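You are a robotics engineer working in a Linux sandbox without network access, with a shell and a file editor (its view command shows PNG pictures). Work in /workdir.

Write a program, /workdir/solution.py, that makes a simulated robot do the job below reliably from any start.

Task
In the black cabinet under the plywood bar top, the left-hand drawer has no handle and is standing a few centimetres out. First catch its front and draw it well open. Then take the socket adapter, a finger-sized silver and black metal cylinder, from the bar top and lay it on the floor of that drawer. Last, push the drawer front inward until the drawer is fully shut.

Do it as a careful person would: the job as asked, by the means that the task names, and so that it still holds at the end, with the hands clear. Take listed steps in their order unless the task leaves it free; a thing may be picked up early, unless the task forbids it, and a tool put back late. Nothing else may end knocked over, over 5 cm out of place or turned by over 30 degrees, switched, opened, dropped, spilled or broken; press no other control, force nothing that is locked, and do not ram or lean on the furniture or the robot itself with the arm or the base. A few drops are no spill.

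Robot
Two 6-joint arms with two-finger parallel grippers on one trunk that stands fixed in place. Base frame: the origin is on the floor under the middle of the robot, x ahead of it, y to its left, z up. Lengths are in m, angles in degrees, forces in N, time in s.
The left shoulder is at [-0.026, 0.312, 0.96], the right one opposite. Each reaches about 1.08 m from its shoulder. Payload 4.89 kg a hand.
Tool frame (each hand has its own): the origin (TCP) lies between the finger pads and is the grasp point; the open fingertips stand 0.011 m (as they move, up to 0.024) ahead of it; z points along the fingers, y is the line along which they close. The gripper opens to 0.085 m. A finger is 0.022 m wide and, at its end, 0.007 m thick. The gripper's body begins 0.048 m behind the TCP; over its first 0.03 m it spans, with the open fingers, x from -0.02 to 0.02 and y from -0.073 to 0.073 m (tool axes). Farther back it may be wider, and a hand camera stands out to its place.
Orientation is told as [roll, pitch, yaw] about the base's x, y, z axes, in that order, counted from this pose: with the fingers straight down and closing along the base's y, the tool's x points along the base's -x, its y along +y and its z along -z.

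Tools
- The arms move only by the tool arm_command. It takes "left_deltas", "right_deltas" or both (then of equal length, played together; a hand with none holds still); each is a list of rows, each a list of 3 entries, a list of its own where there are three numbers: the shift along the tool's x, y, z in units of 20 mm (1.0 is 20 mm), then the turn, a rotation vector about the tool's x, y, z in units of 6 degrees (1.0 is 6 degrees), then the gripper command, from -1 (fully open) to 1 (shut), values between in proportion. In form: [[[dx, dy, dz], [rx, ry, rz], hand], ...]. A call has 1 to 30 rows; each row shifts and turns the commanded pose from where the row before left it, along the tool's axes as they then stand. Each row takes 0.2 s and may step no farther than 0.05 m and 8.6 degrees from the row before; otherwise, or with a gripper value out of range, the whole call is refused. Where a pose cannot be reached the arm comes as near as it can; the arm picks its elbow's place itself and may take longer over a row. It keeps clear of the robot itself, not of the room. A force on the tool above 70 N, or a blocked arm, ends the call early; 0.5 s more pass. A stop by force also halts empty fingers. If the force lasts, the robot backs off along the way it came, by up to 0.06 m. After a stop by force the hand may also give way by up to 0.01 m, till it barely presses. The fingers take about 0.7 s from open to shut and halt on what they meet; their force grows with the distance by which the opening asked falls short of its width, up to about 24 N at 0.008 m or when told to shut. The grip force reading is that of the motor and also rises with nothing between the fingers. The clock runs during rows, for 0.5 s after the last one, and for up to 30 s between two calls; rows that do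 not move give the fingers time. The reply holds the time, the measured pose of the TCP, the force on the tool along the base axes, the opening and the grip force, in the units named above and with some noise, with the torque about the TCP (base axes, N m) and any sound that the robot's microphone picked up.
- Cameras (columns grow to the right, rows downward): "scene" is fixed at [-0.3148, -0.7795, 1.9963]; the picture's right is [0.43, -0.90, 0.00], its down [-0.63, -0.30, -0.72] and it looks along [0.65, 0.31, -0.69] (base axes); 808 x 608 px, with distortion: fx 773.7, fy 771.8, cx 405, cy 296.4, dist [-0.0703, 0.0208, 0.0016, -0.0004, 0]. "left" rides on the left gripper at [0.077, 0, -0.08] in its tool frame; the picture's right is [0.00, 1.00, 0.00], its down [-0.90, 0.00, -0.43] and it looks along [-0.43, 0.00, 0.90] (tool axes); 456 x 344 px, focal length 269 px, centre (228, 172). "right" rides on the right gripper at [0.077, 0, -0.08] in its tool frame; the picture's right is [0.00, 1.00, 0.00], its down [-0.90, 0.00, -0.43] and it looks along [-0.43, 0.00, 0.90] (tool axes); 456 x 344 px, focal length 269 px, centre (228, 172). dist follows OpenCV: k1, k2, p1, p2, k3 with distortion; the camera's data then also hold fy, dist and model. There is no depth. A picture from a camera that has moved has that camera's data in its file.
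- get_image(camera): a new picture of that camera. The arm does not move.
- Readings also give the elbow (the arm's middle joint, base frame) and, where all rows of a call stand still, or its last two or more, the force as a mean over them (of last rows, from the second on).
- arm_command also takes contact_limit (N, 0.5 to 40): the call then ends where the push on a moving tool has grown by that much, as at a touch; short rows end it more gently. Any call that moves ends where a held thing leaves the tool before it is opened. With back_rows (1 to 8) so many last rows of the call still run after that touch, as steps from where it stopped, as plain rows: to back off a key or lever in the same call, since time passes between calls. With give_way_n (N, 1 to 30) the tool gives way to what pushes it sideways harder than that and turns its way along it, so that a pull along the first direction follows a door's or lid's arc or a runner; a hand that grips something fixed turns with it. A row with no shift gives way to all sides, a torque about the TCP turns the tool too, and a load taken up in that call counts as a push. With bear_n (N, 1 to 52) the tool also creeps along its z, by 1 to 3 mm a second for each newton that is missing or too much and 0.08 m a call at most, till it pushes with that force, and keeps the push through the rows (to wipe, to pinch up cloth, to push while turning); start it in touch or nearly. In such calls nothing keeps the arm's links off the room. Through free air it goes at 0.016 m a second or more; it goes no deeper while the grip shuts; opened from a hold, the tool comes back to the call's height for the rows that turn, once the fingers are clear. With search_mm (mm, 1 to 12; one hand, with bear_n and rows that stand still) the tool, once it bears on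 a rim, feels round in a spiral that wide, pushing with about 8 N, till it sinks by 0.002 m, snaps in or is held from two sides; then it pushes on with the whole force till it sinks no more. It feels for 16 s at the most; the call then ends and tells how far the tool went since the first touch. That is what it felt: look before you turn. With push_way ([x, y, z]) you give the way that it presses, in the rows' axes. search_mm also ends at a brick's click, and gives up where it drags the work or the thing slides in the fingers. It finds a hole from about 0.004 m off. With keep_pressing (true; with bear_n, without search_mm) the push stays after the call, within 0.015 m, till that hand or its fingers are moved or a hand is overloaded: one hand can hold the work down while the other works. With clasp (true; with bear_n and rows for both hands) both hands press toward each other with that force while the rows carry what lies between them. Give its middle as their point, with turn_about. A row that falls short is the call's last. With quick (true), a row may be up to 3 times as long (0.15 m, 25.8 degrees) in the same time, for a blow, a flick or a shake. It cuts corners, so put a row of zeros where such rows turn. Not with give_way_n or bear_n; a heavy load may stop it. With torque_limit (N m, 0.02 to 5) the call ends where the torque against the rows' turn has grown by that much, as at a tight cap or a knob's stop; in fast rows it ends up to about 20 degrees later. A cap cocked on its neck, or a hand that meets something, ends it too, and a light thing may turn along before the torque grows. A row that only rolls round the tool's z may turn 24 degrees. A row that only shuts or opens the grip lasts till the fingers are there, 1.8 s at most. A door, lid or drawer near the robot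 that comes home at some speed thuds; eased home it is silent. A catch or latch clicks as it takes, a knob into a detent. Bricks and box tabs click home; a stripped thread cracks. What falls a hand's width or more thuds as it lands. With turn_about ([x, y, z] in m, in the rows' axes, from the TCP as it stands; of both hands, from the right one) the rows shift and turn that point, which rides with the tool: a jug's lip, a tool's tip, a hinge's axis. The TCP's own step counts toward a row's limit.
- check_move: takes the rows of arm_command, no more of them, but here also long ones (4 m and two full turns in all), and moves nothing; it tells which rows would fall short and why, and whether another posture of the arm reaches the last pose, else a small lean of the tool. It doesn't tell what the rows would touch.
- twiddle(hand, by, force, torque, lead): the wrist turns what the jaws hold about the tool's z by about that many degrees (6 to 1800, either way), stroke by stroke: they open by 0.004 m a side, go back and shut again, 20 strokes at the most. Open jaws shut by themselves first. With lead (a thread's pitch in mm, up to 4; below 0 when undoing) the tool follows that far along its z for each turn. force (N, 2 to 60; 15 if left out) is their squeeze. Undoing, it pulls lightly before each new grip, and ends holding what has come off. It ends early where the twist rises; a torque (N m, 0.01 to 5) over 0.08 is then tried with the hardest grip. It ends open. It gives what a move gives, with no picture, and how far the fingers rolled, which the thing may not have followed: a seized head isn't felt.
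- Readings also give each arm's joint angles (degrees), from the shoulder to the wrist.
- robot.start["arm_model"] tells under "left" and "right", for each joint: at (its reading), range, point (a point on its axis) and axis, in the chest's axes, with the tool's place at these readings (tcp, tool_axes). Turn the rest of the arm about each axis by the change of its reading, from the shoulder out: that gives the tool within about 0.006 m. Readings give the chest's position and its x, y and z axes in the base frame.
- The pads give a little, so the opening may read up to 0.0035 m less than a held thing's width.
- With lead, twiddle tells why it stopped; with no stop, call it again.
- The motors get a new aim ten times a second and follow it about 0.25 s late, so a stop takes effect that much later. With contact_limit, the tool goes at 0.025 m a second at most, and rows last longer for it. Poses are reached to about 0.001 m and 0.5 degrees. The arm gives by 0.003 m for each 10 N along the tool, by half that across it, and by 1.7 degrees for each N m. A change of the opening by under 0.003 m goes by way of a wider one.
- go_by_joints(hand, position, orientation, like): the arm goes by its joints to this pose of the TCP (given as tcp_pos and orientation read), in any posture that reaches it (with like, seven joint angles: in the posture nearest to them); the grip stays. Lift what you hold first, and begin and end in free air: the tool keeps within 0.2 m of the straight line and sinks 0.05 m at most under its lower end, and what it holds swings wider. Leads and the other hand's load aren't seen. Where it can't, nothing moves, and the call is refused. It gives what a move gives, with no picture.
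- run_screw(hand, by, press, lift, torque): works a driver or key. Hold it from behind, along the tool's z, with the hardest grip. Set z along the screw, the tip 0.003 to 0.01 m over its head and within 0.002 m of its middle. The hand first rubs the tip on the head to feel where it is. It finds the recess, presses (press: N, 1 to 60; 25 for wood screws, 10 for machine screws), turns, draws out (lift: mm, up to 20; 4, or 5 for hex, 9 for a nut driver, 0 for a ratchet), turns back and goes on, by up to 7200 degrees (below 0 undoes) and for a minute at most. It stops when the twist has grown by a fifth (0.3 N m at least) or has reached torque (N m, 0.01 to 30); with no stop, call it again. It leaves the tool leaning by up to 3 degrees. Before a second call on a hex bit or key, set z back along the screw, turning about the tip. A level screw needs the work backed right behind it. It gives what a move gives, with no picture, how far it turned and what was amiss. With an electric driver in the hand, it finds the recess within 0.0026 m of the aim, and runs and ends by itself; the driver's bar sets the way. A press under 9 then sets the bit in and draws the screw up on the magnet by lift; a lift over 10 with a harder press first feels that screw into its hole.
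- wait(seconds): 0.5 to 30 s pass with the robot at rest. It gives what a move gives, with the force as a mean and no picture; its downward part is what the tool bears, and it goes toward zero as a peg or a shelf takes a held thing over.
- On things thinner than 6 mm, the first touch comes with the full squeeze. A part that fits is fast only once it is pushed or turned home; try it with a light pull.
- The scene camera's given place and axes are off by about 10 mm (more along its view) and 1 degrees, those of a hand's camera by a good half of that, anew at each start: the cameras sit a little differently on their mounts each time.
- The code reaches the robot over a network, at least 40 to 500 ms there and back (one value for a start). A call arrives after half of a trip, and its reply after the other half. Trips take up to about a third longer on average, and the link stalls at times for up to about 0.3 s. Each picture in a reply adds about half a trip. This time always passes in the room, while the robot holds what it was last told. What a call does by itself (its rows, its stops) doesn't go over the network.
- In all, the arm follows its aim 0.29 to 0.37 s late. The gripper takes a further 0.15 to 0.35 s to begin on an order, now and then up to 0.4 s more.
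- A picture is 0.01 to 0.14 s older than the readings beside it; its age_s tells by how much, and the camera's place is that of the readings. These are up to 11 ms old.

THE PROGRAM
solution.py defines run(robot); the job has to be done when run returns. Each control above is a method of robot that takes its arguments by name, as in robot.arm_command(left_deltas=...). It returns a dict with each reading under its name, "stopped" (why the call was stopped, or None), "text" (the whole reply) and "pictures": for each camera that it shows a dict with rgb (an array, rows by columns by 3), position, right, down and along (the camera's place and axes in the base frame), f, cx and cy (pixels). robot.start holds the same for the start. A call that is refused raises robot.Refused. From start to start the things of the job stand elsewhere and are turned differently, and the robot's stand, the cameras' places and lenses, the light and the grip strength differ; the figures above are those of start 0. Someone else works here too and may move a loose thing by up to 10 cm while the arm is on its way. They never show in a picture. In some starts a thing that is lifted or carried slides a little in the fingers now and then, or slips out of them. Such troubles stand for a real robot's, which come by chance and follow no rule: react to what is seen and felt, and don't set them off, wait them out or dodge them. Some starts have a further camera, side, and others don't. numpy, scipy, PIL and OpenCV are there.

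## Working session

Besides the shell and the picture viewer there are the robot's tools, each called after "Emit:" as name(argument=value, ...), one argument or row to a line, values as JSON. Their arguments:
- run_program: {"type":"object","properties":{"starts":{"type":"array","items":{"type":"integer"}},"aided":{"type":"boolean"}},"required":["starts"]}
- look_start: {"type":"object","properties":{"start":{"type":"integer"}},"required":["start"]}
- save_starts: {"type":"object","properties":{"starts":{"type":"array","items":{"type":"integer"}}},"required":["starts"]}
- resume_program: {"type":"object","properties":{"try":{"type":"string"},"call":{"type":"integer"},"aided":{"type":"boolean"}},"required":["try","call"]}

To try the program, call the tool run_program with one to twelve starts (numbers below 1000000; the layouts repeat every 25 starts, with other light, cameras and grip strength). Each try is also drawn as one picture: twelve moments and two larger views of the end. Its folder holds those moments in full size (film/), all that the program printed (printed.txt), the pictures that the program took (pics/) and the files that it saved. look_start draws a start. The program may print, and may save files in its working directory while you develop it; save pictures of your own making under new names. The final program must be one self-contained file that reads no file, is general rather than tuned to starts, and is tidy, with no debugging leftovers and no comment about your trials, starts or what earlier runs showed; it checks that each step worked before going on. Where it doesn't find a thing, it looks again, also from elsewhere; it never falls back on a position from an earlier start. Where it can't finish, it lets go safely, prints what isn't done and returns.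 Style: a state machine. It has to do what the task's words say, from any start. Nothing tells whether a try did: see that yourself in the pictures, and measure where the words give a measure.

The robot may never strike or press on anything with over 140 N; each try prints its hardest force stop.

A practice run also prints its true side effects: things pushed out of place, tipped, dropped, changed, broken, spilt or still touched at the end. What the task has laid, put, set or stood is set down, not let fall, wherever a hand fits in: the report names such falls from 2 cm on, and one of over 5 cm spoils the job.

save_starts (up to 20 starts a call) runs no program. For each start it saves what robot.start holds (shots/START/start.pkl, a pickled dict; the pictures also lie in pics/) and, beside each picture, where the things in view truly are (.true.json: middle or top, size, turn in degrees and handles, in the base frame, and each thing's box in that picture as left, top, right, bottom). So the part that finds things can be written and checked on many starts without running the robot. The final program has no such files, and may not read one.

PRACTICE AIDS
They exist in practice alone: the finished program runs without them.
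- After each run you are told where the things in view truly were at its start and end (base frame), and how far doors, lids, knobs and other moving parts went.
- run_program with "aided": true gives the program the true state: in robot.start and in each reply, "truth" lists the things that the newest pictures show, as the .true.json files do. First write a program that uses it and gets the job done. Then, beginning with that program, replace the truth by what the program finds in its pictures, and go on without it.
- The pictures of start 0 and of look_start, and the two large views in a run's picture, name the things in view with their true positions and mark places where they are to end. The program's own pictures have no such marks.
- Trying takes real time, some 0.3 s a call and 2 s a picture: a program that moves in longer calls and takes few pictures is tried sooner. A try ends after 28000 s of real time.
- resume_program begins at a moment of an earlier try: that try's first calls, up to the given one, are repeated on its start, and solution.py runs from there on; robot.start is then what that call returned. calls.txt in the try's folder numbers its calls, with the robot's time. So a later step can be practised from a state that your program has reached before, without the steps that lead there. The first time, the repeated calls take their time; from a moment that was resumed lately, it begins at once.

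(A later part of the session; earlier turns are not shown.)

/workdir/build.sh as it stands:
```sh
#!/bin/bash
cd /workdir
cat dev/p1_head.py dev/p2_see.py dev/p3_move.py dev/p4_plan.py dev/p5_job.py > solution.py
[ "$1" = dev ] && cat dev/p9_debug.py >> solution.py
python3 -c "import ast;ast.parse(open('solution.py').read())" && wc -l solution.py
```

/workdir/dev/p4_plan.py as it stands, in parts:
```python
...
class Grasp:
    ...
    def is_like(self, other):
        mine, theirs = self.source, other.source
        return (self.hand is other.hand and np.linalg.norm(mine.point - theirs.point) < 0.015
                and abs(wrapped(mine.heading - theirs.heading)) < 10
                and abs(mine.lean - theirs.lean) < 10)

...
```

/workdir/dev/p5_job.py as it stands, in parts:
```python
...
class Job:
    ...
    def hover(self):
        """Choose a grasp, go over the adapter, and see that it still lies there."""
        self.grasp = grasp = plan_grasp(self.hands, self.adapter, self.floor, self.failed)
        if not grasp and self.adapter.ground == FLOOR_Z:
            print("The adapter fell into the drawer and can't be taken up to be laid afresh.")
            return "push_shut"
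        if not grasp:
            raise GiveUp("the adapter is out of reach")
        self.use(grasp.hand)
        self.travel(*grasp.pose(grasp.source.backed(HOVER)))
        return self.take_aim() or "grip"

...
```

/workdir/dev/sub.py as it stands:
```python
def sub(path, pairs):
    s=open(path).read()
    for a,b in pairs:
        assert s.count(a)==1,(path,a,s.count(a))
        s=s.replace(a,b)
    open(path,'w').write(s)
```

View /tmp/m.png

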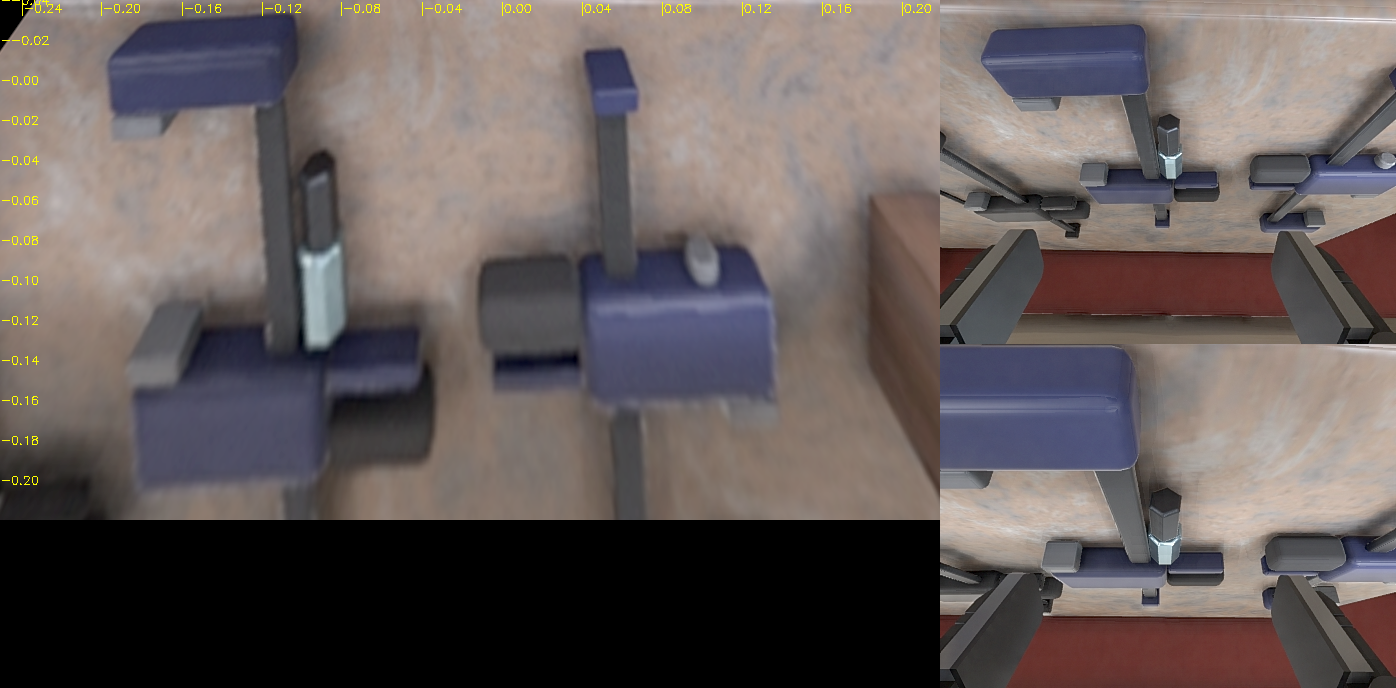

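```bash
cd /workdir && sed -n '/DROP/,/== push_shut/p' runs/026_start22/log.txt | grep -v "view\|None" | sed 's/(left hand).*now l//; s/(right hand).*now l//' | cut -c1-200; echo; sed -n '/DROP/,/== push_shut/p' runs/026_start11/log.txt | sed -n '/== grip/,$p' | grep -v "view\|None" | sed 's/(left hand).*now l//; s/(right hand).*now l//'| cut -c1-160; for n in 014 015 016 017; do python3 dev/sm.py $n 2>/dev/null| sed 's/\(None:find_adapter \)\+/miss /g' | cut -c1-220; done
```

```text
   DROP at 0.019332686753036565 row 13
   l 18  at [-0.0905  0.0774  1.1234] F [0.0, -0.7, -1.4] w 0.0853 t 83.4   ['heard: thud, thud, thud']
   l 3  at [-0.0903  0.0773  1.1234] F [0.6, -0.1, -0.1] w 0.0 t 86.6   
   l 8  at [-0.1506  0.075   1.213 ] F [0.0, 0.2, -0.4] w 0.0 t 89.3   
   l 3  at [-0.1505  0.0749  1.2129] F [0.8, 0.2, -0.2] w 0.0851 t 92.0   
== find_adapter
   l 6  at [-0.0777  0.075   1.33  ] F [0.1, -0.4, 0.4] w 0.0851 t 94.3   
   l 6  at [-0.0812 -0.0769  1.3293] F [-0.8, -0.6, -0.2] w 0.0851 t 97.2   
   l 10  at [-0.0802  0.2307  1.3346] F [0.1, -0.8, 0.3] w 0.0851 t 100.9   
   l 10  at [-0.1922 -0.0025  1.1559] F [1.2, 0.0, 0.1] w 0.0851 t 104.6   
   l 4  at [-0.1881 -0.0011  1.0796] F [-0.5, 0.5, -0.7] w 0.0851 t 106.5   
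    find_adapter Adapter(middle=array([0.5175, 0.2101, 0.733 ]), heading=(232.25), ground=0.722) 1.3s
== map_floor
   l 3  at [-0.1898 -0.      1.0809] F [0.2, 0.1, 0.2] w 0.0851 t 110.1   
== hover
   l 11  at [-0.242   0.0729  0.84  ] F [1.1, 0.3, -0.4] w 0.0851 t 114.3   
    find_adapter Adapter(middle=array([0.5201, 0.2092, 0.733 ]), heading=(231.5), ground=0.722) 0.5s
    left 0 Hold(point=array([0.5138, 0.2013, 0.733 ]), heading=(411.5), lean=30) Hold(point=array([0.6743, 0.1499, 0.733 ]), heading=(0.04684555578175971), lean=np.int64(30)) [-0.0411  0.065   0.733 ]
== grip
   l 6  at [-0.2216  0.0901  0.7893] F [-0.4, 1.0, 0.2] w 0.0851 t 117.7   
    find_adapter Adapter(middle=array([0.5212, 0.2098, 0.733 ]), heading=(232.25), ground=0.722) 0.8s
   l 3  at [-0.2216  0.09    0.7893] F [0.2, 0.7, 0.1] w 0.0401 t 121.9   
   l 6  at [-0.2155  0.0972  0.774 ] F [-0.3, 0.1, 0.2] w 0.0401 t 124.2   
   l 12 4 at [-0.2073  0.1067  0.7537] F [0.1, 0.5, -0.1] w 0.0401 t 127.2 stopped in row 11   
   l 8  at [-0.2398  0.0639  0.8439] F [-0.1, 0.0, 0.6] w 0.0401 t 129.8   
   l 3  at [-0.2397  0.0639  0.8438] F [1.2, 0.4, 0.8] w 0.0852 t 132.1   
== hover
   l 18  at [-0.4163  0.4157  1.3009] F [0.8, -1.3, 1.0] w 0.0852 t 137.2   
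   r 16  at [-0.0616 -0.1973  1.2019] F [0.2, 0.2, -0.2] w 0.0853 t 141.5   
    fit_mount [-0.0025 -0.0044 -0.0004  0.0012 -0.0001  0.0035] 0.9s
   r 11  at [-0.229   0.0743  1.1597] F [-0.1, 0.1, -0.2] w 0.0853 t 146.2   
   r 11  at [-0.2323  0.074   0.8373] F [0.2, -0.2, -0.1] w 0.0853 t 149.5   
    find_adapter Adapter(middle=array([0.5201, 0.2092, 0.733 ]), heading=(232.25), ground=0.722) 1.4s
    right 0 Hold(point=array([0.514 , 0.2013, 0.733 ]), heading=(412.25), lean=26) Hold(point=array([0.6705, 0.0179, 0.733 ]), heading=(0.04684555578175971), lean=np.int64(26)) [-0.0451 -0.067   0.733
== grip
   r 6  at [-0.2179  0.096   0.791 ] F [-0.1, 0.0, 0.8] w 0.0853 t 153.7   
    find_adapter Adapter(middle=array([0.5205, 0.2103, 0.733 ]), heading=(234.75), ground=0.722) 1.0s
   r 3  at [-0.2179  0.0959  0.7911] F [0.4, 0.6, 0.1] w 0.04 t 157.8   
   r 6  at [-0.2127  0.1013  0.7747] F [-0.3, -0.7, 0.0] w 0.04 t 160.1   
   r 12 4 at [-0.2057  0.1087  0.7529] F [-0.4, -0.4, -0.2] w 0.04 t 163.2 stopped in row 11 (right hand): the force on the tool changed by as much as was asked; the commanded pose now   
   r 3  at [-0.2059  0.1087  0.7532] F [-0.6, 0.2, 0.3] w 0.0208 t 165.4   
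== carry
   r 5  at [-0.2132  0.0996  0.774 ] F [0.0, 0.1, -0.8] w 0.0208 t 167.5   
   r 28  at [-0.0647 -0.0664  0.776 ] F [-0.6, 0.5, -0.6] w 0.0208 t 174.7   
== set_down
   r 16 3 at [-0.0571 -0.0671  0.7532] F [0.1, -0.5, 1.2] w 0.0208 t 178.7 stopped in row 12 (right hand): the force on the tool changed by as much as was asked; the commanded pose now   
   r 3  at [-0.0573 -0.0671  0.7531] F [-0.6, -1.1, -0.2] w 0.0404 t 181.3   
   r 15  at [-0.1635 -0.0652  0.9723] F [0.0, 0.7, 0.1] w 0.0404 t 185.4   
   r 3  at [-0.1635 -0.0652  0.9723] F [-1.2, -0.5, 0.1] w 0.0854 t 187.8   
== check_drawer
   r 7  at [-0.1914  0.0003  1.0821] F [0.6, -0.2, 0.5] w 0.0854 t 190.3   
    find_adapter Adapter(middle=array([0.6781, 0.0189, 0.733 ]), heading=(179.25), ground=0.722) 1.5s
== push_shut

== grip
   l 6  at [-0.1413  0.0872  0.7775] F [-0.3, 0.8, 0.6] w 0.0852 t 111.1   
    find_adapter Adapter(middle=array([0.5762, 0.2688, 0.733 ]), heading=(147.75), ground=0.722) 0.8s
   l 5  at [-0.1407  0.0879  0.7624] F [0.3, -0.1, -0.1] w 0.0852 t 114.0   
   l 11 4 at [-0.1402  0.0877  0.7427] F [0.9, -0.5, 0.3] w 0.0852 t 116.7 stopped in row 10   
   l 3  at [-0.1395  0.0879  0.746 ] F [-0.2, -0.5, 9.4] w 0.0753 t 118.7   
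== carry
   l 4  at [-0.1409  0.0884  0.7599] F [-0.5, -0.2, -1.6] w 0.0753 t 120.3   
   l 27  at [-0.055   0.0576  0.7616] F [0.6, -0.2, -0.6] w 0.0748 t 126.8   
== set_down
   l 16 3 at [-0.0434  0.0597  0.7409] F [-0.7, 0.0, 0.6] w 0.0748 t 130.3 stopped in row 13   
   l 3  at [-0.0433  0.0599  0.7409] F [-0.7, -0.5, 0.1] w 0.085 t 132.3   
   l 16  at [-0.1934  0.0601  0.9597] F [-0.3, 0.6, -0.3] w 0.085 t 136.2   
== check_drawer
   l 8  at [-0.1898 -0.0005  1.0811] F [0.2, 0.0, -0.1] w 0.085 t 138.6   
    find_adapter Adapter(middle=array([0.6707, 0.2392, 0.733 ]), heading=(91.5), ground=0.722) 1.4s
== push_shut
start26 FMDcmahgCamhghhgCskP. l90/34 carry:thud, thud miss l90/2 l0/26 l90/2 stop:grip[-0.135, 0.004, 0.743] F9.5:grip z0.747 w0.0758 x-0.0400 
start28 FMDcmahgCahgCskP. l90/26 l0/38 z0.751 w0.0204 x-0.0400 
start30 FMDcmahghgCamhgCskP. r0/30 r0/34 carry:thud, thud miss l90/34 z0.742 w0.0747 x-0.0400 
start47 FMDcmahgahgCamhgCskP. l90/26 miss l90/38 carry:thud miss l90/26 z0.741 w0.0752 x-0.0410 
start26 FMDcmahgCahgCskP. l90/34 SLIP[-0.017, 0.026, 1.121] l0/38 z0.749 w0.0205 x-0.0400 
start36 FMDcmahgCamhgCskP. l0/30 carry:thud miss l90/2 stop:grip[-0.171, 0.02, 0.743] z0.745 w0.0754 x-0.0410 
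start41 FMDcmahgCamhP. l0/34 carry:thud miss x-0.0410 Not done: lay the adapter in it.
start47 FMDcmahgCamhgCskP. l90/26 carry:thud, thud miss l90/26 z0.741 w0.0753 x-0.0410 
start24 FMDcmahghgCahgCskP. r90/34 r90/26 SLIP[0.099, -0.1, 1.123] r0/38 z0.756 w0.0203 x-0.0400 
start27 FMDcmahgCamhP. r0/38 carry:thud miss x-0.0410 Not done: lay the adapter in it.
start30 FMDcmahgCamhgCskP. r0/30 carry:thud miss r0/26 stop:grip[-0.143, 0.012, 0.754] z0.754 w0.0206 x-0.0400 
start40 FMDcmahgCahgCskP. r0/34 r0/30 z0.750 w0.0203 x-0.0400 
start45 FMDcmahgCamhghhghhghhgCskP. r90/30 carry:thud, thud miss r0/34 r0/26 r0/34 r0/34 r0/34 r0/34 r0/34 stop:grip[-0.131, -0.106, 0.75] z0.750 w0.0179 x-0.0390 
start46 FMDcmahgCamhamhgCskP. l90/38 carry:thud miss l90/26 miss l90/-46 z0.747 w0.076 x-0.0410 
start30 FMDcmahgCamhamhamhamhamhP. r0/30 carry:thud, thud, thud miss r90/-70 miss r90/-54 miss r90/-70 miss r90/-54 miss x-0.0400 Not done: lay the adapter in it.
start38 FMDcmahgahgCahgCskP. l0/38 miss l0/34 l0/34 z0.749 w0.0204 x-0.0390 
start39 FMDcmahgCahgCskP. r90/34 SLIP[0.155, -0.122, 1.124] r90/26 z0.746 w0.0752 x-0.0400 
start45 FMDcmahgCamhgCskP. r90/30 carry:thud miss r90/2 z0.741 w0.0747 x-0.0400 
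```

```bash
cd /workdir && python3 - <<'E'
import sys;sys.path.insert(0,'dev')
from sub import sub
sub('dev/p4_plan.py',[("return (self.hand is other.hand and np.linalg.norm(mine.point - theirs.point) < 0.015","return (np.linalg.norm(mine.point - theirs.point) < 0.015")])
E
./build.sh dev
```

```text
1187 solution.py
```

Emit:
run_program(
  starts=[76,78,81,84,87,89,92,94,95,96,97,99],
)

```text
start 76: the program ran to its end; ended at 151 s after 48 calls; force stops 0; side effects: none; picture: runs/027_start76/film.png
truly, at the start (base frame, m): far black cabinet left drawer middle [0.877, 0.084, 0.749], slid to 0.06 (shut 0.0, open 0.36); socket adapter middle [0.965, 0.087, 1.091], turned 85.0 degrees; far black cabinet left drawer floor top [0.907, 0.082, 0.722], turned -90.0 degrees
truly, at the end (base frame, m): far black cabinet left drawer middle [0.937, 0.084, 0.749], slid to -0.0 (shut 0.0, open 0.36); socket adapter middle [1.08, 0.142, 0.732], turned 90.0 degrees
truly, parts that move: far black cabinet left drawer slides from 0 (shut) to 360 (open) mm: 60 at the start, -0 to 351.6 on the way, -0 at the end; bar clamp jaw slides from -80 (shut) to 100 (open) mm: 0 at the start, 0 to 0 on the way, 0 at the end; far black cabinet left door turns from 0 (shut) to 105 (open) degrees: 0 at the start, 0 to 0 on the way, 0 at the end
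Done: the adapter lies in the drawer, and the drawer is shut.

start 78: the program ran to its end; ended at 149 s after 48 calls; force stops 0; side effects: none; picture: runs/027_start78/film.png
truly, at the start (base frame, m): far black cabinet left drawer middle [0.877, 0.134, 0.749], slid to 0.06 (shut 0.0, open 0.36); socket adapter middle [0.941, 0.237, 1.091], turned -132.0 degrees
truly, at the end (base frame, m): far black cabinet left drawer middle [0.937, 0.134, 0.749], slid to -0.0 (shut 0.0, open 0.36); socket adapter middle [1.075, 0.185, 0.732], turned -90.0 degrees
truly, parts that move: far black cabinet left drawer slides from 0 (shut) to 360 (open) mm: 60 at the start, -0 to 353.1 on the way, -0 at the end; bar clamp release button slides from 0 (shut) to 4 (open) mm: -0 at the start, -0 to -0 on the way, -0 at the end; bar clamp jaw slides from -80 (shut) to 100 (open) mm: 0 at the start, 0 to 0 on the way, 0 at the end; bar clamp trigger slides from 0 (shut) to 10 (open) mm: -0 at the start, -0 to -0 on the way, -0 at the end; far black cabinet left door turns from 0 (shut) to 105 (open) degrees: 0 at the start, 0 to 0 on the way, 0 at the end
Done: the adapter lies in the drawer, and the drawer is shut.

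start 81: the program ran to its end; ended at 145 s after 48 calls; force stops 0; side effects: none; picture: runs/027_start81/film.png
truly, at the start (base frame, m): far black cabinet left drawer middle [0.827, -0.116, 0.749], slid to 0.06 (shut 0.0, open 0.36); socket adapter middle [1.028, -0.297, 1.091], turned -80.0 degrees; far black cabinet left drawer floor top [0.857, -0.117, 0.722], turned -90.0 degrees
truly, at the end (base frame, m): far black cabinet left drawer middle [0.887, -0.116, 0.749], slid to -0.0 (shut 0.0, open 0.36); socket adapter middle [1.02, -0.179, 0.732], turned -90.0 degrees
truly, parts that move: far black cabinet left drawer slides from 0 (shut) to 360 (open) mm: 60 at the start, -0 to 349.8 on the way, -0 at the end; bar clamp jaw slides from -80 (shut) to 100 (open) mm: 0 at the start, 0 to 0 on the way, 0 at the end; bar clamp trigger slides from 0 (shut) to 10 (open) mm: -0 at the start, -0 to -0 on the way, -0 at the end; bar clamp release button slides from 0 (shut) to 4 (open) mm: -0 at the start, -0 to -0 on the way, -0 at the end; far black cabinet left door turns from 0 (shut) to 105 (open) degrees: 0 at the start, 0 to 0 on the way, 0 at the end
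Done: the adapter lies in the drawer, and the drawer is shut.

start 84: the program ran to its end; ended at 144 s after 48 calls; force stops 0; side effects: none; picture: runs/027_start84/film.png
truly, at the start (base frame, m): far black cabinet left drawer middle [0.827, 0.084, 0.749], slid to 0.06 (shut 0.0, open 0.36); socket adapter middle [1.035, 0.255, 1.091], turned 66.0 degrees; far black cabinet left drawer floor top [0.857, 0.082, 0.722], turned -90.0 degrees
truly, at the end (base frame, m): far black cabinet left drawer middle [0.887, 0.084, 0.749], slid to -0.0 (shut 0.0, open 0.36); socket adapter middle [1.026, 0.144, 0.732], turned 87.0 degrees
truly, parts that move: far black cabinet left drawer slides from 0 (shut) to 360 (open) mm: 60 at the start, -0 to 350.1 on the way, -0 at the end; bar clamp jaw slides from -80 (shut) to 100 (open) mm: 0 at the start, 0 to 0 on the way, 0 at the end; bar clamp trigger slides from 0 (shut) to 10 (open) mm: -0 at the start, -0 to -0 on the way, -0 at the end; bar clamp release button slides from 0 (shut) to 4 (open) mm: -0 at the start, -0 to -0 on the way, -0 at the end; far black cabinet left door turns from 0 (shut) to 105 (open) degrees: 0 at the start, 0 to 0 on the way, 0 at the end
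Done: the adapter lies in the drawer, and the drawer is shut.

start 87: the program ran to its end; ended at 214 s after 77 calls; force stops 0; side effects: none; picture: runs/027_start87/film.png
truly, at the start (base frame, m): far black cabinet left drawer middle [0.877, -0.066, 0.749], slid to 0.06 (shut 0.0, open 0.36); socket adapter middle [0.97, 0.027, 1.091], turned 75.0 degrees
truly, at the end (base frame, m): far black cabinet left drawer middle [0.937, -0.066, 0.749], slid to -0.0 (shut 0.0, open 0.36); socket adapter middle [1.077, -0.139, 0.732], turned 0.0 degrees
truly, parts that move: far black cabinet left drawer slides from 0 (shut) to 360 (open) mm: 60 at the start, -0 to 351.8 on the way, -0 at the end; bar clamp release button slides from 0 (shut) to 4 (open) mm: -0 at the start, -0 to -0 on the way, -0 at the end; bar clamp jaw slides from -80 (shut) to 100 (open) mm: 0 at the start, 0 to 0 on the way, 0 at the end; bar clamp trigger slides from 0 (shut) to 10 (open) mm: -0 at the start, -0 to -0 on the way, -0 at the end; far black cabinet left door turns from 0 (shut) to 105 (open) degrees: 0 at the start, 0 to 0 on the way, 0 at the end; far black cabinet right drawer slides from 0 (shut) to 360 (open) mm: 0 at the start, 0 to 0 on the way, 0 at the end
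Done: the adapter lies in the drawer, and the drawer is shut.

start 89: the program ran to its end; ended at 158 s after 48 calls; force stops 0; side effects: none; picture: runs/027_start89/film.png
truly, at the start (base frame, m): far black cabinet left drawer middle [0.827, -0.016, 0.749], slid to 0.06 (shut 0.0, open 0.36); socket adapter middle [0.984, -0.175, 1.091], turned -105.0 degrees; far black cabinet left drawer floor top [0.857, -0.018, 0.722], turned -90.0 degrees
truly, at the end (base frame, m): far black cabinet left drawer middle [0.887, -0.016, 0.749], slid to -0.0 (shut 0.0, open 0.36); socket adapter middle [1.019, -0.082, 0.732], turned -87.0 degrees
truly, parts that move: far black cabinet left drawer slides from 0 (shut) to 360 (open) mm: 60 at the start, -0 to 352.2 on the way, -0 at the end; bar clamp jaw slides from -80 (shut) to 100 (open) mm: 0 at the start, 0 to 0 on the way, 0 at the end; bar clamp trigger slides from 0 (shut) to 10 (open) mm: -0 at the start, -0 to -0 on the way, -0 at the end; bar clamp release button slides from 0 (shut) to 4 (open) mm: -0 at the start, -0 to -0 on the way, -0 at the end; far black cabinet left door turns from 0 (shut) to 105 (open) degrees: 0 at the start, 0 to 0 on the way, 0 at the end
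Done: the adapter lies in the drawer, and the drawer is shut.

start 92: the program ran to its end; ended at 165 s after 66 calls; force stops 0; side effects: none; picture: runs/027_start92/film.png
truly, at the start (base frame, m): far black cabinet left drawer middle [0.877, -0.066, 0.749], slid to 0.06 (shut 0.0, open 0.36); socket adapter middle [1.012, -0.13, 1.091], turned -45.0 degrees; far black cabinet left drawer floor top [0.907, -0.068, 0.722], turned -90.0 degrees
truly, at the end (base frame, m): far black cabinet left drawer middle [0.937, -0.066, 0.749], slid to -0.0 (shut 0.0, open 0.36); socket adapter middle [1.074, -0.125, 0.732], turned -89.0 degrees
truly, parts that move: far black cabinet left drawer slides from 0 (shut) to 360 (open) mm: 60 at the start, -0 to 350.8 on the way, -0 at the end; bar clamp jaw slides from -80 (shut) to 100 (open) mm: 0 at the start, 0 to 0 on the way, 0 at the end; bar clamp trigger slides from 0 (shut) to 10 (open) mm: -0 at the start, -0 to -0 on the way, -0 at the end; bar clamp release button slides from 0 (shut) to 4 (open) mm: -0 at the start, -0 to -0 on the way, -0 at the end; far black cabinet left door turns from 0 (shut) to 105 (open) degrees: 0 at the start, 0 to 0 on the way, 0 at the end
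Done: the adapter lies in the drawer, and the drawer is shut.

start 94: the program ran to its end; ended at 140 s after 48 calls; force stops 0; side effects: none; picture: runs/027_start94/film.png
truly, at the start (base frame, m): far black cabinet left drawer middle [0.827, 0.184, 0.749], slid to 0.06 (shut 0.0, open 0.36); socket adapter middle [1.038, 0.228, 1.091], turned -83.0 degrees; far black cabinet left drawer floor top [0.857, 0.182, 0.722], turned -90.0 degrees
truly, at the end (base frame, m): far black cabinet left drawer middle [0.887, 0.184, 0.749], slid to -0.0 (shut 0.0, open 0.36); socket adapter middle [1.028, 0.249, 0.732], turned -89.0 degrees
truly, parts that move: far black cabinet left drawer slides from 0 (shut) to 360 (open) mm: 60 at the start, -0 to 352.8 on the way, -0 at the end; bar clamp release button slides from 0 (shut) to 4 (open) mm: -0 at the start, -0 to -0 on the way, -0 at the end; bar clamp jaw slides from -80 (shut) to 100 (open) mm: 0 at the start, 0 to 0 on the way, 0 at the end; bar clamp trigger slides from 0 (shut) to 10 (open) mm: -0 at the start, -0 to -0 on the way, -0 at the end; far black cabinet left door turns from 0 (shut) to 105 (open) degrees: 0 at the start, 0 to 0 on the way, 0 at the end
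Done: the adapter lies in the drawer, and the drawer is shut.

start 95: the program ran to its end; ended at 166 s after 54 calls; force stops 0; side effects: none; picture: runs/027_start95/film.png
truly, at the start (base frame, m): far black cabinet left drawer middle [0.877, 0.134, 0.749], slid to 0.06 (shut 0.0, open 0.36); socket adapter middle [0.932, -0.048, 1.091], turned -70.0 degrees
truly, at the end (base frame, m): far black cabinet left drawer middle [0.937, 0.134, 0.749], slid to -0.0 (shut 0.0, open 0.36); socket adapter middle [1.071, 0.066, 0.732], turned -90.0 degrees
truly, parts that move: far black cabinet left drawer slides from 0 (shut) to 360 (open) mm: 60 at the start, -0 to 350 on the way, -0 at the end; bar clamp release button slides from 0 (shut) to 4 (open) mm: -0 at the start, -0 to -0 on the way, -0 at the end; bar clamp jaw slides from -80 (shut) to 100 (open) mm: 0 at the start, 0 to 0 on the way, 0 at the end; bar clamp trigger slides from 0 (shut) to 10 (open) mm: -0 at the start, -0 to -0 on the way, -0 at the end; far black cabinet right drawer slides from 0 (shut) to 360 (open) mm: 0 at the start, 0 to 0 on the way, 0 at the end; far black cabinet left door turns from 0 (shut) to 105 (open) degrees: 0 at the start, 0 to 0 on the way, 0 at the end
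Done: the adapter lies in the drawer, and the drawer is shut.

start 96: the program ran to its end; ended at 237 s after 111 calls; force stops 0; side effects: socket driver on the floor; picture: runs/027_start96/film.png
truly, at the start (base frame, m): far black cabinet left drawer middle [0.827, 0.134, 0.749], slid to 0.06 (shut 0.0, open 0.36); socket adapter middle [0.948, 0.104, 1.091], turned -74.0 degrees; far black cabinet left drawer floor top [0.857, 0.132, 0.722], turned -90.0 degrees
truly, at the end (base frame, m): far black cabinet left drawer middle [0.531, 0.134, 0.749], slid to 0.3556 (shut 0.0, open 0.36); socket adapter middle [0.202, 0.122, 0.01], turned 128.0 degrees; far black cabinet left drawer floor top [0.561, 0.132, 0.722], turned -90.0 degrees
truly, parts that move: far black cabinet left drawer slides from 0 (shut) to 360 (open) mm: 60 at the start, 60 to 355.6 on the way, 355.6 at the end; bar clamp release button slides from 0 (shut) to 4 (open) mm: -0 at the start, -0 to -0 on the way, -0 at the end; bar clamp jaw slides from -80 (shut) to 100 (open) mm: 0 at the start, 0 to 0 on the way, 0 at the end; bar clamp trigger slides from 0 (shut) to 10 (open) mm: -0 at the start, -0 to -0 on the way, -0 at the end
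Stopped: the adapter is not to be found.
Not done: lay the adapter in it, push the drawer shut.

start 97: the program ran to its end; ended at 134 s after 48 calls; force stops 0; side effects: none; picture: runs/027_start97/film.png
truly, at the start (base frame, m): far black cabinet left drawer middle [0.827, 0.084, 0.749], slid to 0.06 (shut 0.0, open 0.36); socket adapter middle [0.966, 0.2, 1.091], turned -110.0 degrees; far black cabinet left drawer floor top [0.857, 0.083, 0.722], turned -90.0 degrees
truly, at the end (base frame, m): far black cabinet left drawer middle [0.887, 0.084, 0.749], slid to -0.0 (shut 0.0, open 0.36); socket adapter middle [1.022, 0.144, 0.732], turned -89.0 degrees
truly, parts that move: far black cabinet left drawer slides from 0 (shut) to 360 (open) mm: 60 at the start, -0 to 352.7 on the way, -0 at the end; bar clamp release button slides from 0 (shut) to 4 (open) mm: -0 at the start, -0 to -0 on the way, -0 at the end; bar clamp jaw slides from -80 (shut) to 100 (open) mm: 0 at the start, 0 to 0 on the way, 0 at the end; bar clamp trigger slides from 0 (shut) to 10 (open) mm: -0 at the start, -0 to -0 on the way, -0 at the end; far black cabinet left door turns from 0 (shut) to 105 (open) degrees: 0 at the start, 0 to 0 on the way, 0 at the end
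Done: the adapter lies in the drawer, and the drawer is shut.

start 99: the program ran to its end; ended at 199 s after 69 calls; force stops 0; side effects: none; picture: runs/027_start99/film.png
truly, at the start (base frame, m): far black cabinet left drawer middle [0.777, -0.066, 0.749], slid to 0.06 (shut 0.0, open 0.36); socket adapter middle [0.986, -0.153, 1.091], turned 93.0 degrees; far black cabinet left drawer floor top [0.807, -0.068, 0.722], turned -90.0 degrees
truly, at the end (base frame, m): far black cabinet left drawer middle [0.837, -0.066, 0.749], slid to -0.0 (shut 0.0, open 0.36); socket adapter middle [0.981, -0.136, 0.732], turned 0.0 degrees
truly, parts that move: far black cabinet left drawer slides from 0 (shut) to 360 (open) mm: 60 at the start, -0 to 351.9 on the way, -0 at the end; bar clamp release button slides from 0 (shut) to 4 (open) mm: -0 at the start, -0 to -0 on the way, -0 at the end; bar clamp trigger slides from 0 (shut) to 10 (open) mm: -0 at the start, -0 to -0 on the way, -0 at the end; bar clamp jaw slides from -80 (shut) to 100 (open) mm: 0 at the start, 0 to 0 on the way, 0 at the end; far black cabinet left door turns from 0 (shut) to 105 (open) degrees: 0 at the start, 0 to 0 on the way, 0 at the end; far black cabinet right drawer slides from 0 (shut) to 360 (open) mm: 0 at the start, 0 to 0 on the way, 0 at the end
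Done: the adapter lies in the drawer, and the drawer is shut.
```

```bash
cd /workdir && n=$(ls runs | tail -1 | cut -c1-3); python3 dev/sm.py $n | sed 's/\(None:find_adapter \)\+/miss /g'
```

```text
start76 FMDcmahgCskP. l90/34 z0.742 w0.075 x-0.0410 
start78 FMDcmahgCskP. l90/26 z0.746 w0.0745 x-0.0400 
start81 FMDcmahgCskP. r90/34 z0.743 w0.0752 x-0.0420 
start84 FMDcmahgCskP. l90/38 z0.743 w0.0758 x-0.0400 
start87 FMDcmahgahhgCahgCskP. l90/38 miss r0/38 r-10/-54 SLIP[0.111, -0.184, 1.131] r0/30 z0.749 w0.0203 x-0.0400 
start89 FMDcmahgCskP. r90/34 z0.742 w0.0756 x-0.0400 
start92 FMDcmahghgCahgCskP. r90/42 r90/22 SLIP[0.161, -0.118, 1.123] r90/30 z0.748 w0.0749 x-0.0410 
start94 FMDcmahgCskP. l90/42 z0.746 w0.0752 push_shut:thud x-0.0390 
start95 FMMDcmahgCskP. r90/30 z0.742 w0.0748 x-0.0410 
start96 FMDcmahgCa l90/34 SLIP[0.009, -0.015, 1.12] carry:thud, thud, thud, thud carry:thud, thud, thud miss Not done: lay the adapter in it, push the drawer shut.
start97 FMDcmahgCskP. l90/26 z0.742 w0.0754 x-0.0420 
start99 FMDcmahghgCahgCskP. r90/34 r-20/-60 SLIP[0.193, -0.172, 1.127] r0/30 z0.750 w0.0204 x-0.0420 
```

```bash
cd /workdir && python3 - <<'E'
import sys;sys.path.insert(0,'dev')
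from sub import sub
sub('dev/p5_job.py',[('"the adapter is out of reach"','"the adapter can\'t be gripped where it lies"')])
E
./build.sh && awk 'length>100' solution.py; grep -n "DEV\|pickle\|truth\| open(" solution.py; diff dev/bak/final_v1.py solution.py; md5sum solution.py
```

```text
1137 solution.py
25c25
< DRAW_TO, FULLY_OPEN, WELL_OPEN, HOOK_SLACK = 0.352, 0.335, 0.29, 0.008
---
> DRAW_TO, FULLY_OPEN, WELL_OPEN, HOOK_SLACK = 0.352, 0.342, 0.29, 0.008
522c522,524
<         body = np.vstack([grid([0], [-0.053, 0, 0.053], [-0.066]), LENS - 0.0125 * LENS_AXES[:, 2]])
---
>         palm = grid([0], [-0.053, 0, 0.053], [-0.066])
>         back_block = grid([-0.037], [-0.018, 0.018], [-0.094])
>         body = np.vstack([palm, back_block, LENS - 0.0125 * LENS_AXES[:, 2]])
662c664
<         return (self.hand is other.hand and np.linalg.norm(mine.point - theirs.point) < 0.015
---
>         return (np.linalg.norm(mine.point - theirs.point) < 0.015
710,712c712,717
<         ends = least([self.pose(hold.backed(rise)) for hold in (self.source, self.target)
<                       for rise in (0, HOVER / 2, HOVER)])
<         return ends if ends < 0 else min(ends, least(self.way(cabinet)))
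---
>         def approaches(rises):
>             return [self.pose(hold.backed(rise))
>                     for hold in (self.source, self.target) for rise in rises]
> 
>         ends = least(approaches([0]))
>         return ends if ends < 0 else least(approaches(np.linspace(0, HOVER, 7)) + self.way(cabinet))
731c736
<     leans = range(2, 43, 4) if on_bar else range(-70, 43, 8)
---
>     leans = range(2, 43, 4) if on_bar else range(-70, 51, 4)
740c745
<                 spot, laid_lean, tilt, cost = crosswise, 30, 0, 8 + abs(lean) / 8
---
>                 spot, laid_lean, tilt, cost = crosswise, 34, 0, 8 + abs(lean) / 8
938c943,946
<         self.cabinet = refine_cabinet(wide, guess) or guess
---
>         confirmed = refine_cabinet(wide, guess)
>         if not confirmed:
>             return "find_cabinet"
>         self.cabinet = confirmed
1013c1021
<             raise GiveUp("the adapter is out of reach")
---
>             raise GiveUp("the adapter can't be gripped where it lies")
224947de503d665b7223df8c38bf61d3  solution.py
```

Emit:
run_program(
  starts=[212,213,214,215,216,217,218,219,220,221,222,223],
)

```text
start 212: the program ran to its end; ended at 145 s after 48 calls; force stops 0; side effects: none; picture: runs/028_start212/film.png
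truly, at the start (base frame, m): far black cabinet left drawer middle [0.877, -0.066, 0.749], slid to 0.06 (shut 0.0, open 0.36); socket adapter middle [0.97, 0.027, 1.091], turned 75.0 degrees
truly, at the end (base frame, m): far black cabinet left drawer middle [0.937, -0.066, 0.749], slid to -0.0 (shut 0.0, open 0.36); socket adapter middle [1.08, -0.018, 0.732], turned 87.0 degrees
truly, parts that move: far black cabinet left drawer slides from 0 (shut) to 360 (open) mm: 60 at the start, -0 to 350 on the way, -0 at the end; bar clamp release button slides from 0 (shut) to 4 (open) mm: -0 at the start, -0 to -0 on the way, -0 at the end; bar clamp jaw slides from -80 (shut) to 100 (open) mm: 0 at the start, 0 to 0 on the way, 0 at the end; bar clamp trigger slides from 0 (shut) to 10 (open) mm: -0 at the start, -0 to -0 on the way, -0 at the end; far black cabinet left door turns from 0 (shut) to 105 (open) degrees: 0 at the start, 0 to 0 on the way, 0 at the end
Done: the adapter lies in the drawer, and the drawer is shut.

start 213: the program ran to its end; ended at 158 s after 46 calls; force stops 0; side effects: none; picture: runs/028_start213/film.png
truly, at the start (base frame, m): far black cabinet left drawer middle [0.877, 0.134, 0.749], slid to 0.06 (shut 0.0, open 0.36); socket adapter middle [0.998, 0.143, 1.091], turned 165.0 degrees; far black cabinet left drawer floor top [0.907, 0.132, 0.722], turned -90.0 degrees
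truly, at the end (base frame, m): far black cabinet left drawer middle [0.937, 0.134, 0.749], slid to -0.0 (shut 0.0, open 0.36); socket adapter middle [1.083, 0.195, 0.732], turned 179.0 degrees
truly, parts that move: far black cabinet left drawer slides from 0 (shut) to 360 (open) mm: 60 at the start, -0 to 351.3 on the way, -0 at the end; bar clamp jaw slides from -80 (shut) to 100 (open) mm: 0 at the start, 0 to 0 on the way, 0 at the end; bar clamp trigger slides from 0 (shut) to 10 (open) mm: -0 at the start, -0 to -0 on the way, -0 at the end; far black cabinet left door turns from 0 (shut) to 105 (open) degrees: 0 at the start, 0 to 0 on the way, 0 at the end
Done: the adapter lies in the drawer, and the drawer is shut.

start 214: the program ran to its end; ended at 134 s after 45 calls; force stops 0; side effects: none; picture: runs/028_start214/film.png
truly, at the start (base frame, m): far black cabinet left drawer middle [0.827, -0.016, 0.749], slid to 0.06 (shut 0.0, open 0.36); socket adapter middle [0.984, -0.175, 1.091], turned -105.0 degrees
truly, at the end (base frame, m): far black cabinet left drawer middle [0.887, -0.016, 0.749], slid to -0.0 (shut 0.0, open 0.36); socket adapter middle [1.027, -0.087, 0.732], turned -90.0 degrees
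truly, parts that move: far black cabinet left drawer slides from 0 (shut) to 360 (open) mm: 60 at the start, -0 to 349.3 on the way, -0 at the end; bar clamp jaw slides from -80 (shut) to 100 (open) mm: 0 at the start, 0 to 0 on the way, 0 at the end; bar clamp trigger slides from 0 (shut) to 10 (open) mm: -0 at the start, -0 to -0 on the way, -0 at the end; bar clamp release button slides from 0 (shut) to 4 (open) mm: -0 at the start, -0 to -0 on the way, -0 at the end; far black cabinet left door turns from 0 (shut) to 105 (open) degrees: 0 at the start, 0 to 0 on the way, 0 at the end
Done: the adapter lies in the drawer, and the drawer is shut.

start 215: the program ran to its end; ended at 144 s after 46 calls; force stops 0; side effects: none; picture: runs/028_start215/film.png
truly, at the start (base frame, m): far black cabinet left drawer middle [0.827, -0.216, 0.749], slid to 0.06 (shut 0.0, open 0.36); socket adapter middle [0.99, -0.118, 1.091], turned 32.0 degrees; far black cabinet left drawer floor top [0.857, -0.217, 0.722], turned -90.0 degrees
truly, at the end (base frame, m): far black cabinet left drawer middle [0.887, -0.216, 0.749], slid to -0.0 (shut 0.0, open 0.36)
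truly, parts that move: far black cabinet left drawer slides from 0 (shut) to 360 (open) mm: 60 at the start, -0 to 355 on the way, -0 at the end; bar clamp trigger slides from 0 (shut) to 10 (open) mm: -0 at the start, -0 to -0 on the way, -0 at the end; bar clamp jaw slides from -80 (shut) to 100 (open) mm: 0 at the start, 0 to 0 on the way, 0 at the end; bar clamp release button slides from 0 (shut) to 4 (open) mm: -0 at the start, -0 to -0 on the way, -0 at the end; far black cabinet left door turns from 0 (shut) to 105 (open) degrees: 0 at the start, 0 to 0 on the way, 0 at the end; far black cabinet right drawer slides from 0 (shut) to 360 (open) mm: 0 at the start, 0 to 0 on the way, 0 at the end
Done: the adapter lies in the drawer, and the drawer is shut.

start 216: the program ran to its end; ended at 164 s after 63 calls; force stops 0; side effects: none; picture: runs/028_start216/film.png
truly, at the start (base frame, m): far black cabinet left drawer middle [0.877, 0.084, 0.749], slid to 0.06 (shut 0.0, open 0.36); socket adapter middle [0.868, 0.291, 1.091], turned 124.0 degrees; far black cabinet left drawer floor top [0.907, 0.082, 0.722], turned -90.0 degrees
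truly, at the end (base frame, m): far black cabinet left drawer middle [0.937, 0.084, 0.749], slid to -0.0 (shut 0.0, open 0.36); socket adapter middle [1.082, 0.146, 0.732], turned -180.0 degrees
truly, parts that move: far black cabinet left drawer slides from 0 (shut) to 360 (open) mm: 60 at the start, -0 to 349.9 on the way, -0 at the end; bar clamp release button slides from 0 (shut) to 4 (open) mm: -0 at the start, -0 to -0 on the way, -0 at the end; bar clamp jaw slides from -80 (shut) to 100 (open) mm: 0 at the start, 0 to 0 on the way, 0 at the end; bar clamp trigger slides from 0 (shut) to 10 (open) mm: -0 at the start, -0 to -0 on the way, -0 at the end; far black cabinet left door turns from 0 (shut) to 105 (open) degrees: 0 at the start, 0 to 0 on the way, 0 at the end
Done: the adapter lies in the drawer, and the drawer is shut.

start 217: the program ran to its end; ended at 78 s after 26 calls; force stops 0; side effects: none; picture: runs/028_start217/film.png
truly, at the start (base frame, m): far black cabinet left drawer middle [0.877, -0.066, 0.749], slid to 0.06 (shut 0.0, open 0.36); socket adapter middle [1.012, -0.13, 1.091], turned -45.0 degrees
truly, at the end (base frame, m): far black cabinet left drawer middle [0.585, -0.066, 0.749], slid to 0.3521 (shut 0.0, open 0.36); socket adapter middle [1.11, -0.142, 1.09], turned -29.0 degrees; far black cabinet left drawer floor top [0.615, -0.068, 0.722], turned -90.0 degrees
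truly, parts that move: far black cabinet left drawer slides from 0 (shut) to 360 (open) mm: 60 at the start, 60 to 352.1 on the way, 352.1 at the end; bar clamp jaw slides from -80 (shut) to 100 (open) mm: 0 at the start, 0 to 0 on the way, 0 at the end; bar clamp trigger slides from 0 (shut) to 10 (open) mm: -0 at the start, -0 to -0 on the way, -0 at the end; bar clamp release button slides from 0 (shut) to 4 (open) mm: -0 at the start, -0 to -0 on the way, -0 at the end
Stopped: the adapter can't be gripped where it lies.
Not done: lay the adapter in it, push the drawer shut.

start 218: the program ran to its end; ended at 173 s after 59 calls; force stops 0; side effects: none; picture: runs/028_start218/film.png
truly, at the start (base frame, m): far black cabinet left drawer middle [0.927, 0.134, 0.749], slid to 0.06 (shut 0.0, open 0.36); socket adapter middle [1.03, 0.154, 1.091], turned -133.0 degrees; far black cabinet left drawer floor top [0.957, 0.132, 0.722], turned -90.0 degrees
truly, at the end (base frame, m): far black cabinet left drawer middle [0.987, 0.134, 0.749], slid to -0.0 (shut 0.0, open 0.36); socket adapter middle [1.131, 0.189, 0.732], turned -90.0 degrees
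truly, parts that move: far black cabinet left drawer slides from 0 (shut) to 360 (open) mm: 60 at the start, -0 to 349.4 on the way, -0 at the end; bar clamp release button slides from 0 (shut) to 4 (open) mm: -0 at the start, -0 to -0 on the way, -0 at the end; bar clamp jaw slides from -80 (shut) to 100 (open) mm: 0 at the start, 0 to 0 on the way, 0 at the end; bar clamp trigger slides from 0 (shut) to 10 (open) mm: -0 at the start, -0 to -0 on the way, -0 at the end; far black cabinet left door turns from 0 (shut) to 105 (open) degrees: 0 at the start, 0 to 0 on the way, 0 at the end
Done: the adapter lies in the drawer, and the drawer is shut.

start 219: the program ran to its end; ended at 142 s after 45 calls; force stops 0; side effects: none; picture: runs/028_start219/film.png
truly, at the start (base frame, m): far black cabinet left drawer middle [0.827, 0.184, 0.749], slid to 0.06 (shut 0.0, open 0.36); socket adapter middle [1.038, 0.228, 1.091], turned -83.0 degrees; far black cabinet left drawer floor top [0.857, 0.182, 0.722], turned -90.0 degrees
truly, at the end (base frame, m): far black cabinet left drawer middle [0.887, 0.184, 0.749], slid to -0.0 (shut 0.0, open 0.36); socket adapter middle [1.029, 0.239, 0.732], turned -93.0 degrees
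truly, parts that move: far black cabinet left drawer slides from 0 (shut) to 360 (open) mm: 60 at the start, -0 to 352.2 on the way, -0 at the end; bar clamp release button slides from 0 (shut) to 4 (open) mm: -0 at the start, -0 to -0 on the way, -0 at the end; bar clamp jaw slides from -80 (shut) to 100 (open) mm: 0 at the start, 0 to 0 on the way, 0 at the end; bar clamp trigger slides from 0 (shut) to 10 (open) mm: -0 at the start, -0 to -0 on the way, -0 at the end; far black cabinet left door turns from 0 (shut) to 105 (open) degrees: 0 at the start, 0 to 0 on the way, 0 at the end
Done: the adapter lies in the drawer, and the drawer is shut.

start 220: the program ran to its end; ended at 194 s after 63 calls; force stops 0; side effects: none; picture: runs/028_start220/film.png
truly, at the start (base frame, m): far black cabinet left drawer middle [0.877, 0.134, 0.749], slid to 0.06 (shut 0.0, open 0.36); socket adapter middle [0.932, -0.048, 1.091], turned -70.0 degrees
truly, at the end (base frame, m): far black cabinet left drawer middle [0.937, 0.134, 0.749], slid to -0.0 (shut 0.0, open 0.36); socket adapter middle [1.082, 0.201, 0.732], turned 2.0 degrees
truly, parts that move: far black cabinet left drawer slides from 0 (shut) to 360 (open) mm: 60 at the start, -0 to 354.3 on the way, -0 at the end; bar clamp release button slides from 0 (shut) to 4 (open) mm: -0 at the start, -0 to -0 on the way, -0 at the end; bar clamp jaw slides from -80 (shut) to 100 (open) mm: 0 at the start, 0 to 0 on the way, 0 at the end; bar clamp trigger slides from 0 (shut) to 10 (open) mm: -0 at the start, -0 to -0 on the way, -0 at the end; far black cabinet right drawer slides from 0 (shut) to 360 (open) mm: 0 at the start, 0 to 0 on the way, 0 at the end; far black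 cabinet left door turns from 0 (shut) to 105 (open) degrees: 0 at the start, 0 to 0 on the way, 0 at the end
Done: the adapter lies in the drawer, and the drawer is shut.

start 221: the program ran to its end; ended at 133 s after 45 calls; force stops 0; side effects: none; picture: runs/028_start221/film.png
truly, at the start (base frame, m): far black cabinet left drawer middle [0.827, 0.134, 0.749], slid to 0.06 (shut 0.0, open 0.36); socket adapter middle [0.948, 0.104, 1.091], turned -74.0 degrees; far black cabinet left drawer floor top [0.857, 0.132, 0.722], turned -90.0 degrees
truly, at the end (base frame, m): far black cabinet left drawer middle [0.887, 0.134, 0.749], slid to -0.0 (shut 0.0, open 0.36); socket adapter middle [1.027, 0.195, 0.732], turned -91.0 degrees
truly, parts that move: far black cabinet left drawer slides from 0 (shut) to 360 (open) mm: 60 at the start, -0 to 353.4 on the way, -0 at the end; bar clamp release button slides from 0 (shut) to 4 (open) mm: -0 at the start, -0 to -0 on the way, -0 at the end; bar clamp jaw slides from -80 (shut) to 100 (open) mm: 0 at the start, 0 to 0 on the way, 0 at the end; bar clamp trigger slides from 0 (shut) to 10 (open) mm: -0 at the start, -0 to -0 on the way, -0 at the end; far black cabinet left door turns from 0 (shut) to 105 (open) degrees: 0 at the start, 0 to 0 on the way, 0 at the end
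Done: the adapter lies in the drawer, and the drawer is shut.

start 222: the program ran to its end; ended at 148 s after 45 calls; force stops 0; side effects: none; picture: runs/028_start222/film.png
truly, at the start (base frame, m): far black cabinet left drawer middle [0.827, 0.084, 0.749], slid to 0.06 (shut 0.0, open 0.36); socket adapter middle [0.966, 0.199, 1.091], turned -110.0 degrees
truly, at the end (base frame, m): far black cabinet left drawer middle [0.887, 0.084, 0.749], slid to -0.0 (shut 0.0, open 0.36); socket adapter middle [1.022, 0.14, 0.732], turned -89.0 degrees
truly, parts that move: far black cabinet left drawer slides from 0 (shut) to 360 (open) mm: 60 at the start, -0 to 349 on the way, -0 at the end; bar clamp release button slides from 0 (shut) to 4 (open) mm: -0 at the start, -0 to -0 on the way, -0 at the end; bar clamp jaw slides from -80 (shut) to 100 (open) mm: 0 at the start, 0 to 0 on the way, 0 at the end; bar clamp trigger slides from 0 (shut) to 10 (open) mm: -0 at the start, -0 to -0 on the way, -0 at the end; far black cabinet left door turns from 0 (shut) to 105 (open) degrees: 0 at the start, 0 to 0 on the way, 0 at the end
Done: the adapter lies in the drawer, and the drawer is shut.

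start 223: the program ran to its end; ended at 231 s after 74 calls; force stops 0; side effects: none; picture: runs/028_start223/film.png
truly, at the start (base frame, m): far black cabinet left drawer middle [0.877, -0.166, 0.749], slid to 0.06 (shut 0.0, open 0.36); socket adapter middle [1.019, -0.136, 1.091], turned 148.0 degrees; far black cabinet left drawer floor top [0.907, -0.167, 0.722], turned -90.0 degrees
truly, at the end (base frame, m): far black cabinet left drawer middle [0.937, -0.166, 0.749], slid to -0.0 (shut 0.0, open 0.36); socket adapter middle [1.073, -0.234, 0.732], turned 180.0 degrees
truly, parts that move: far black cabinet left drawer slides from 0 (shut) to 360 (open) mm: 60 at the start, -0 to 352.8 on the way, -0 at the end; bar clamp trigger slides from 0 (shut) to 10 (open) mm: -0 at the start, -0 to -0 on the way, -0 at the end; bar clamp jaw slides from -80 (shut) to 100 (open) mm: 0 at the start, 0 to 0 on the way, 0 at the end; bar clamp release button slides from 0 (shut) to 4 (open) mm: -0 at the start, -0 to -0 on the way, -0 at the end; far black cabinet right drawer slides from 0 (shut) to 360 (open) mm: 0 at the start, 0 to 0 on the way, 0 at the end; far black cabinet left door turns from 0 (shut) to 105 (open) degrees: 0 at the start, 0 to 0 on the way, 0 at the end
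Done: the adapter lies in the drawer, and the drawer is shut.
```

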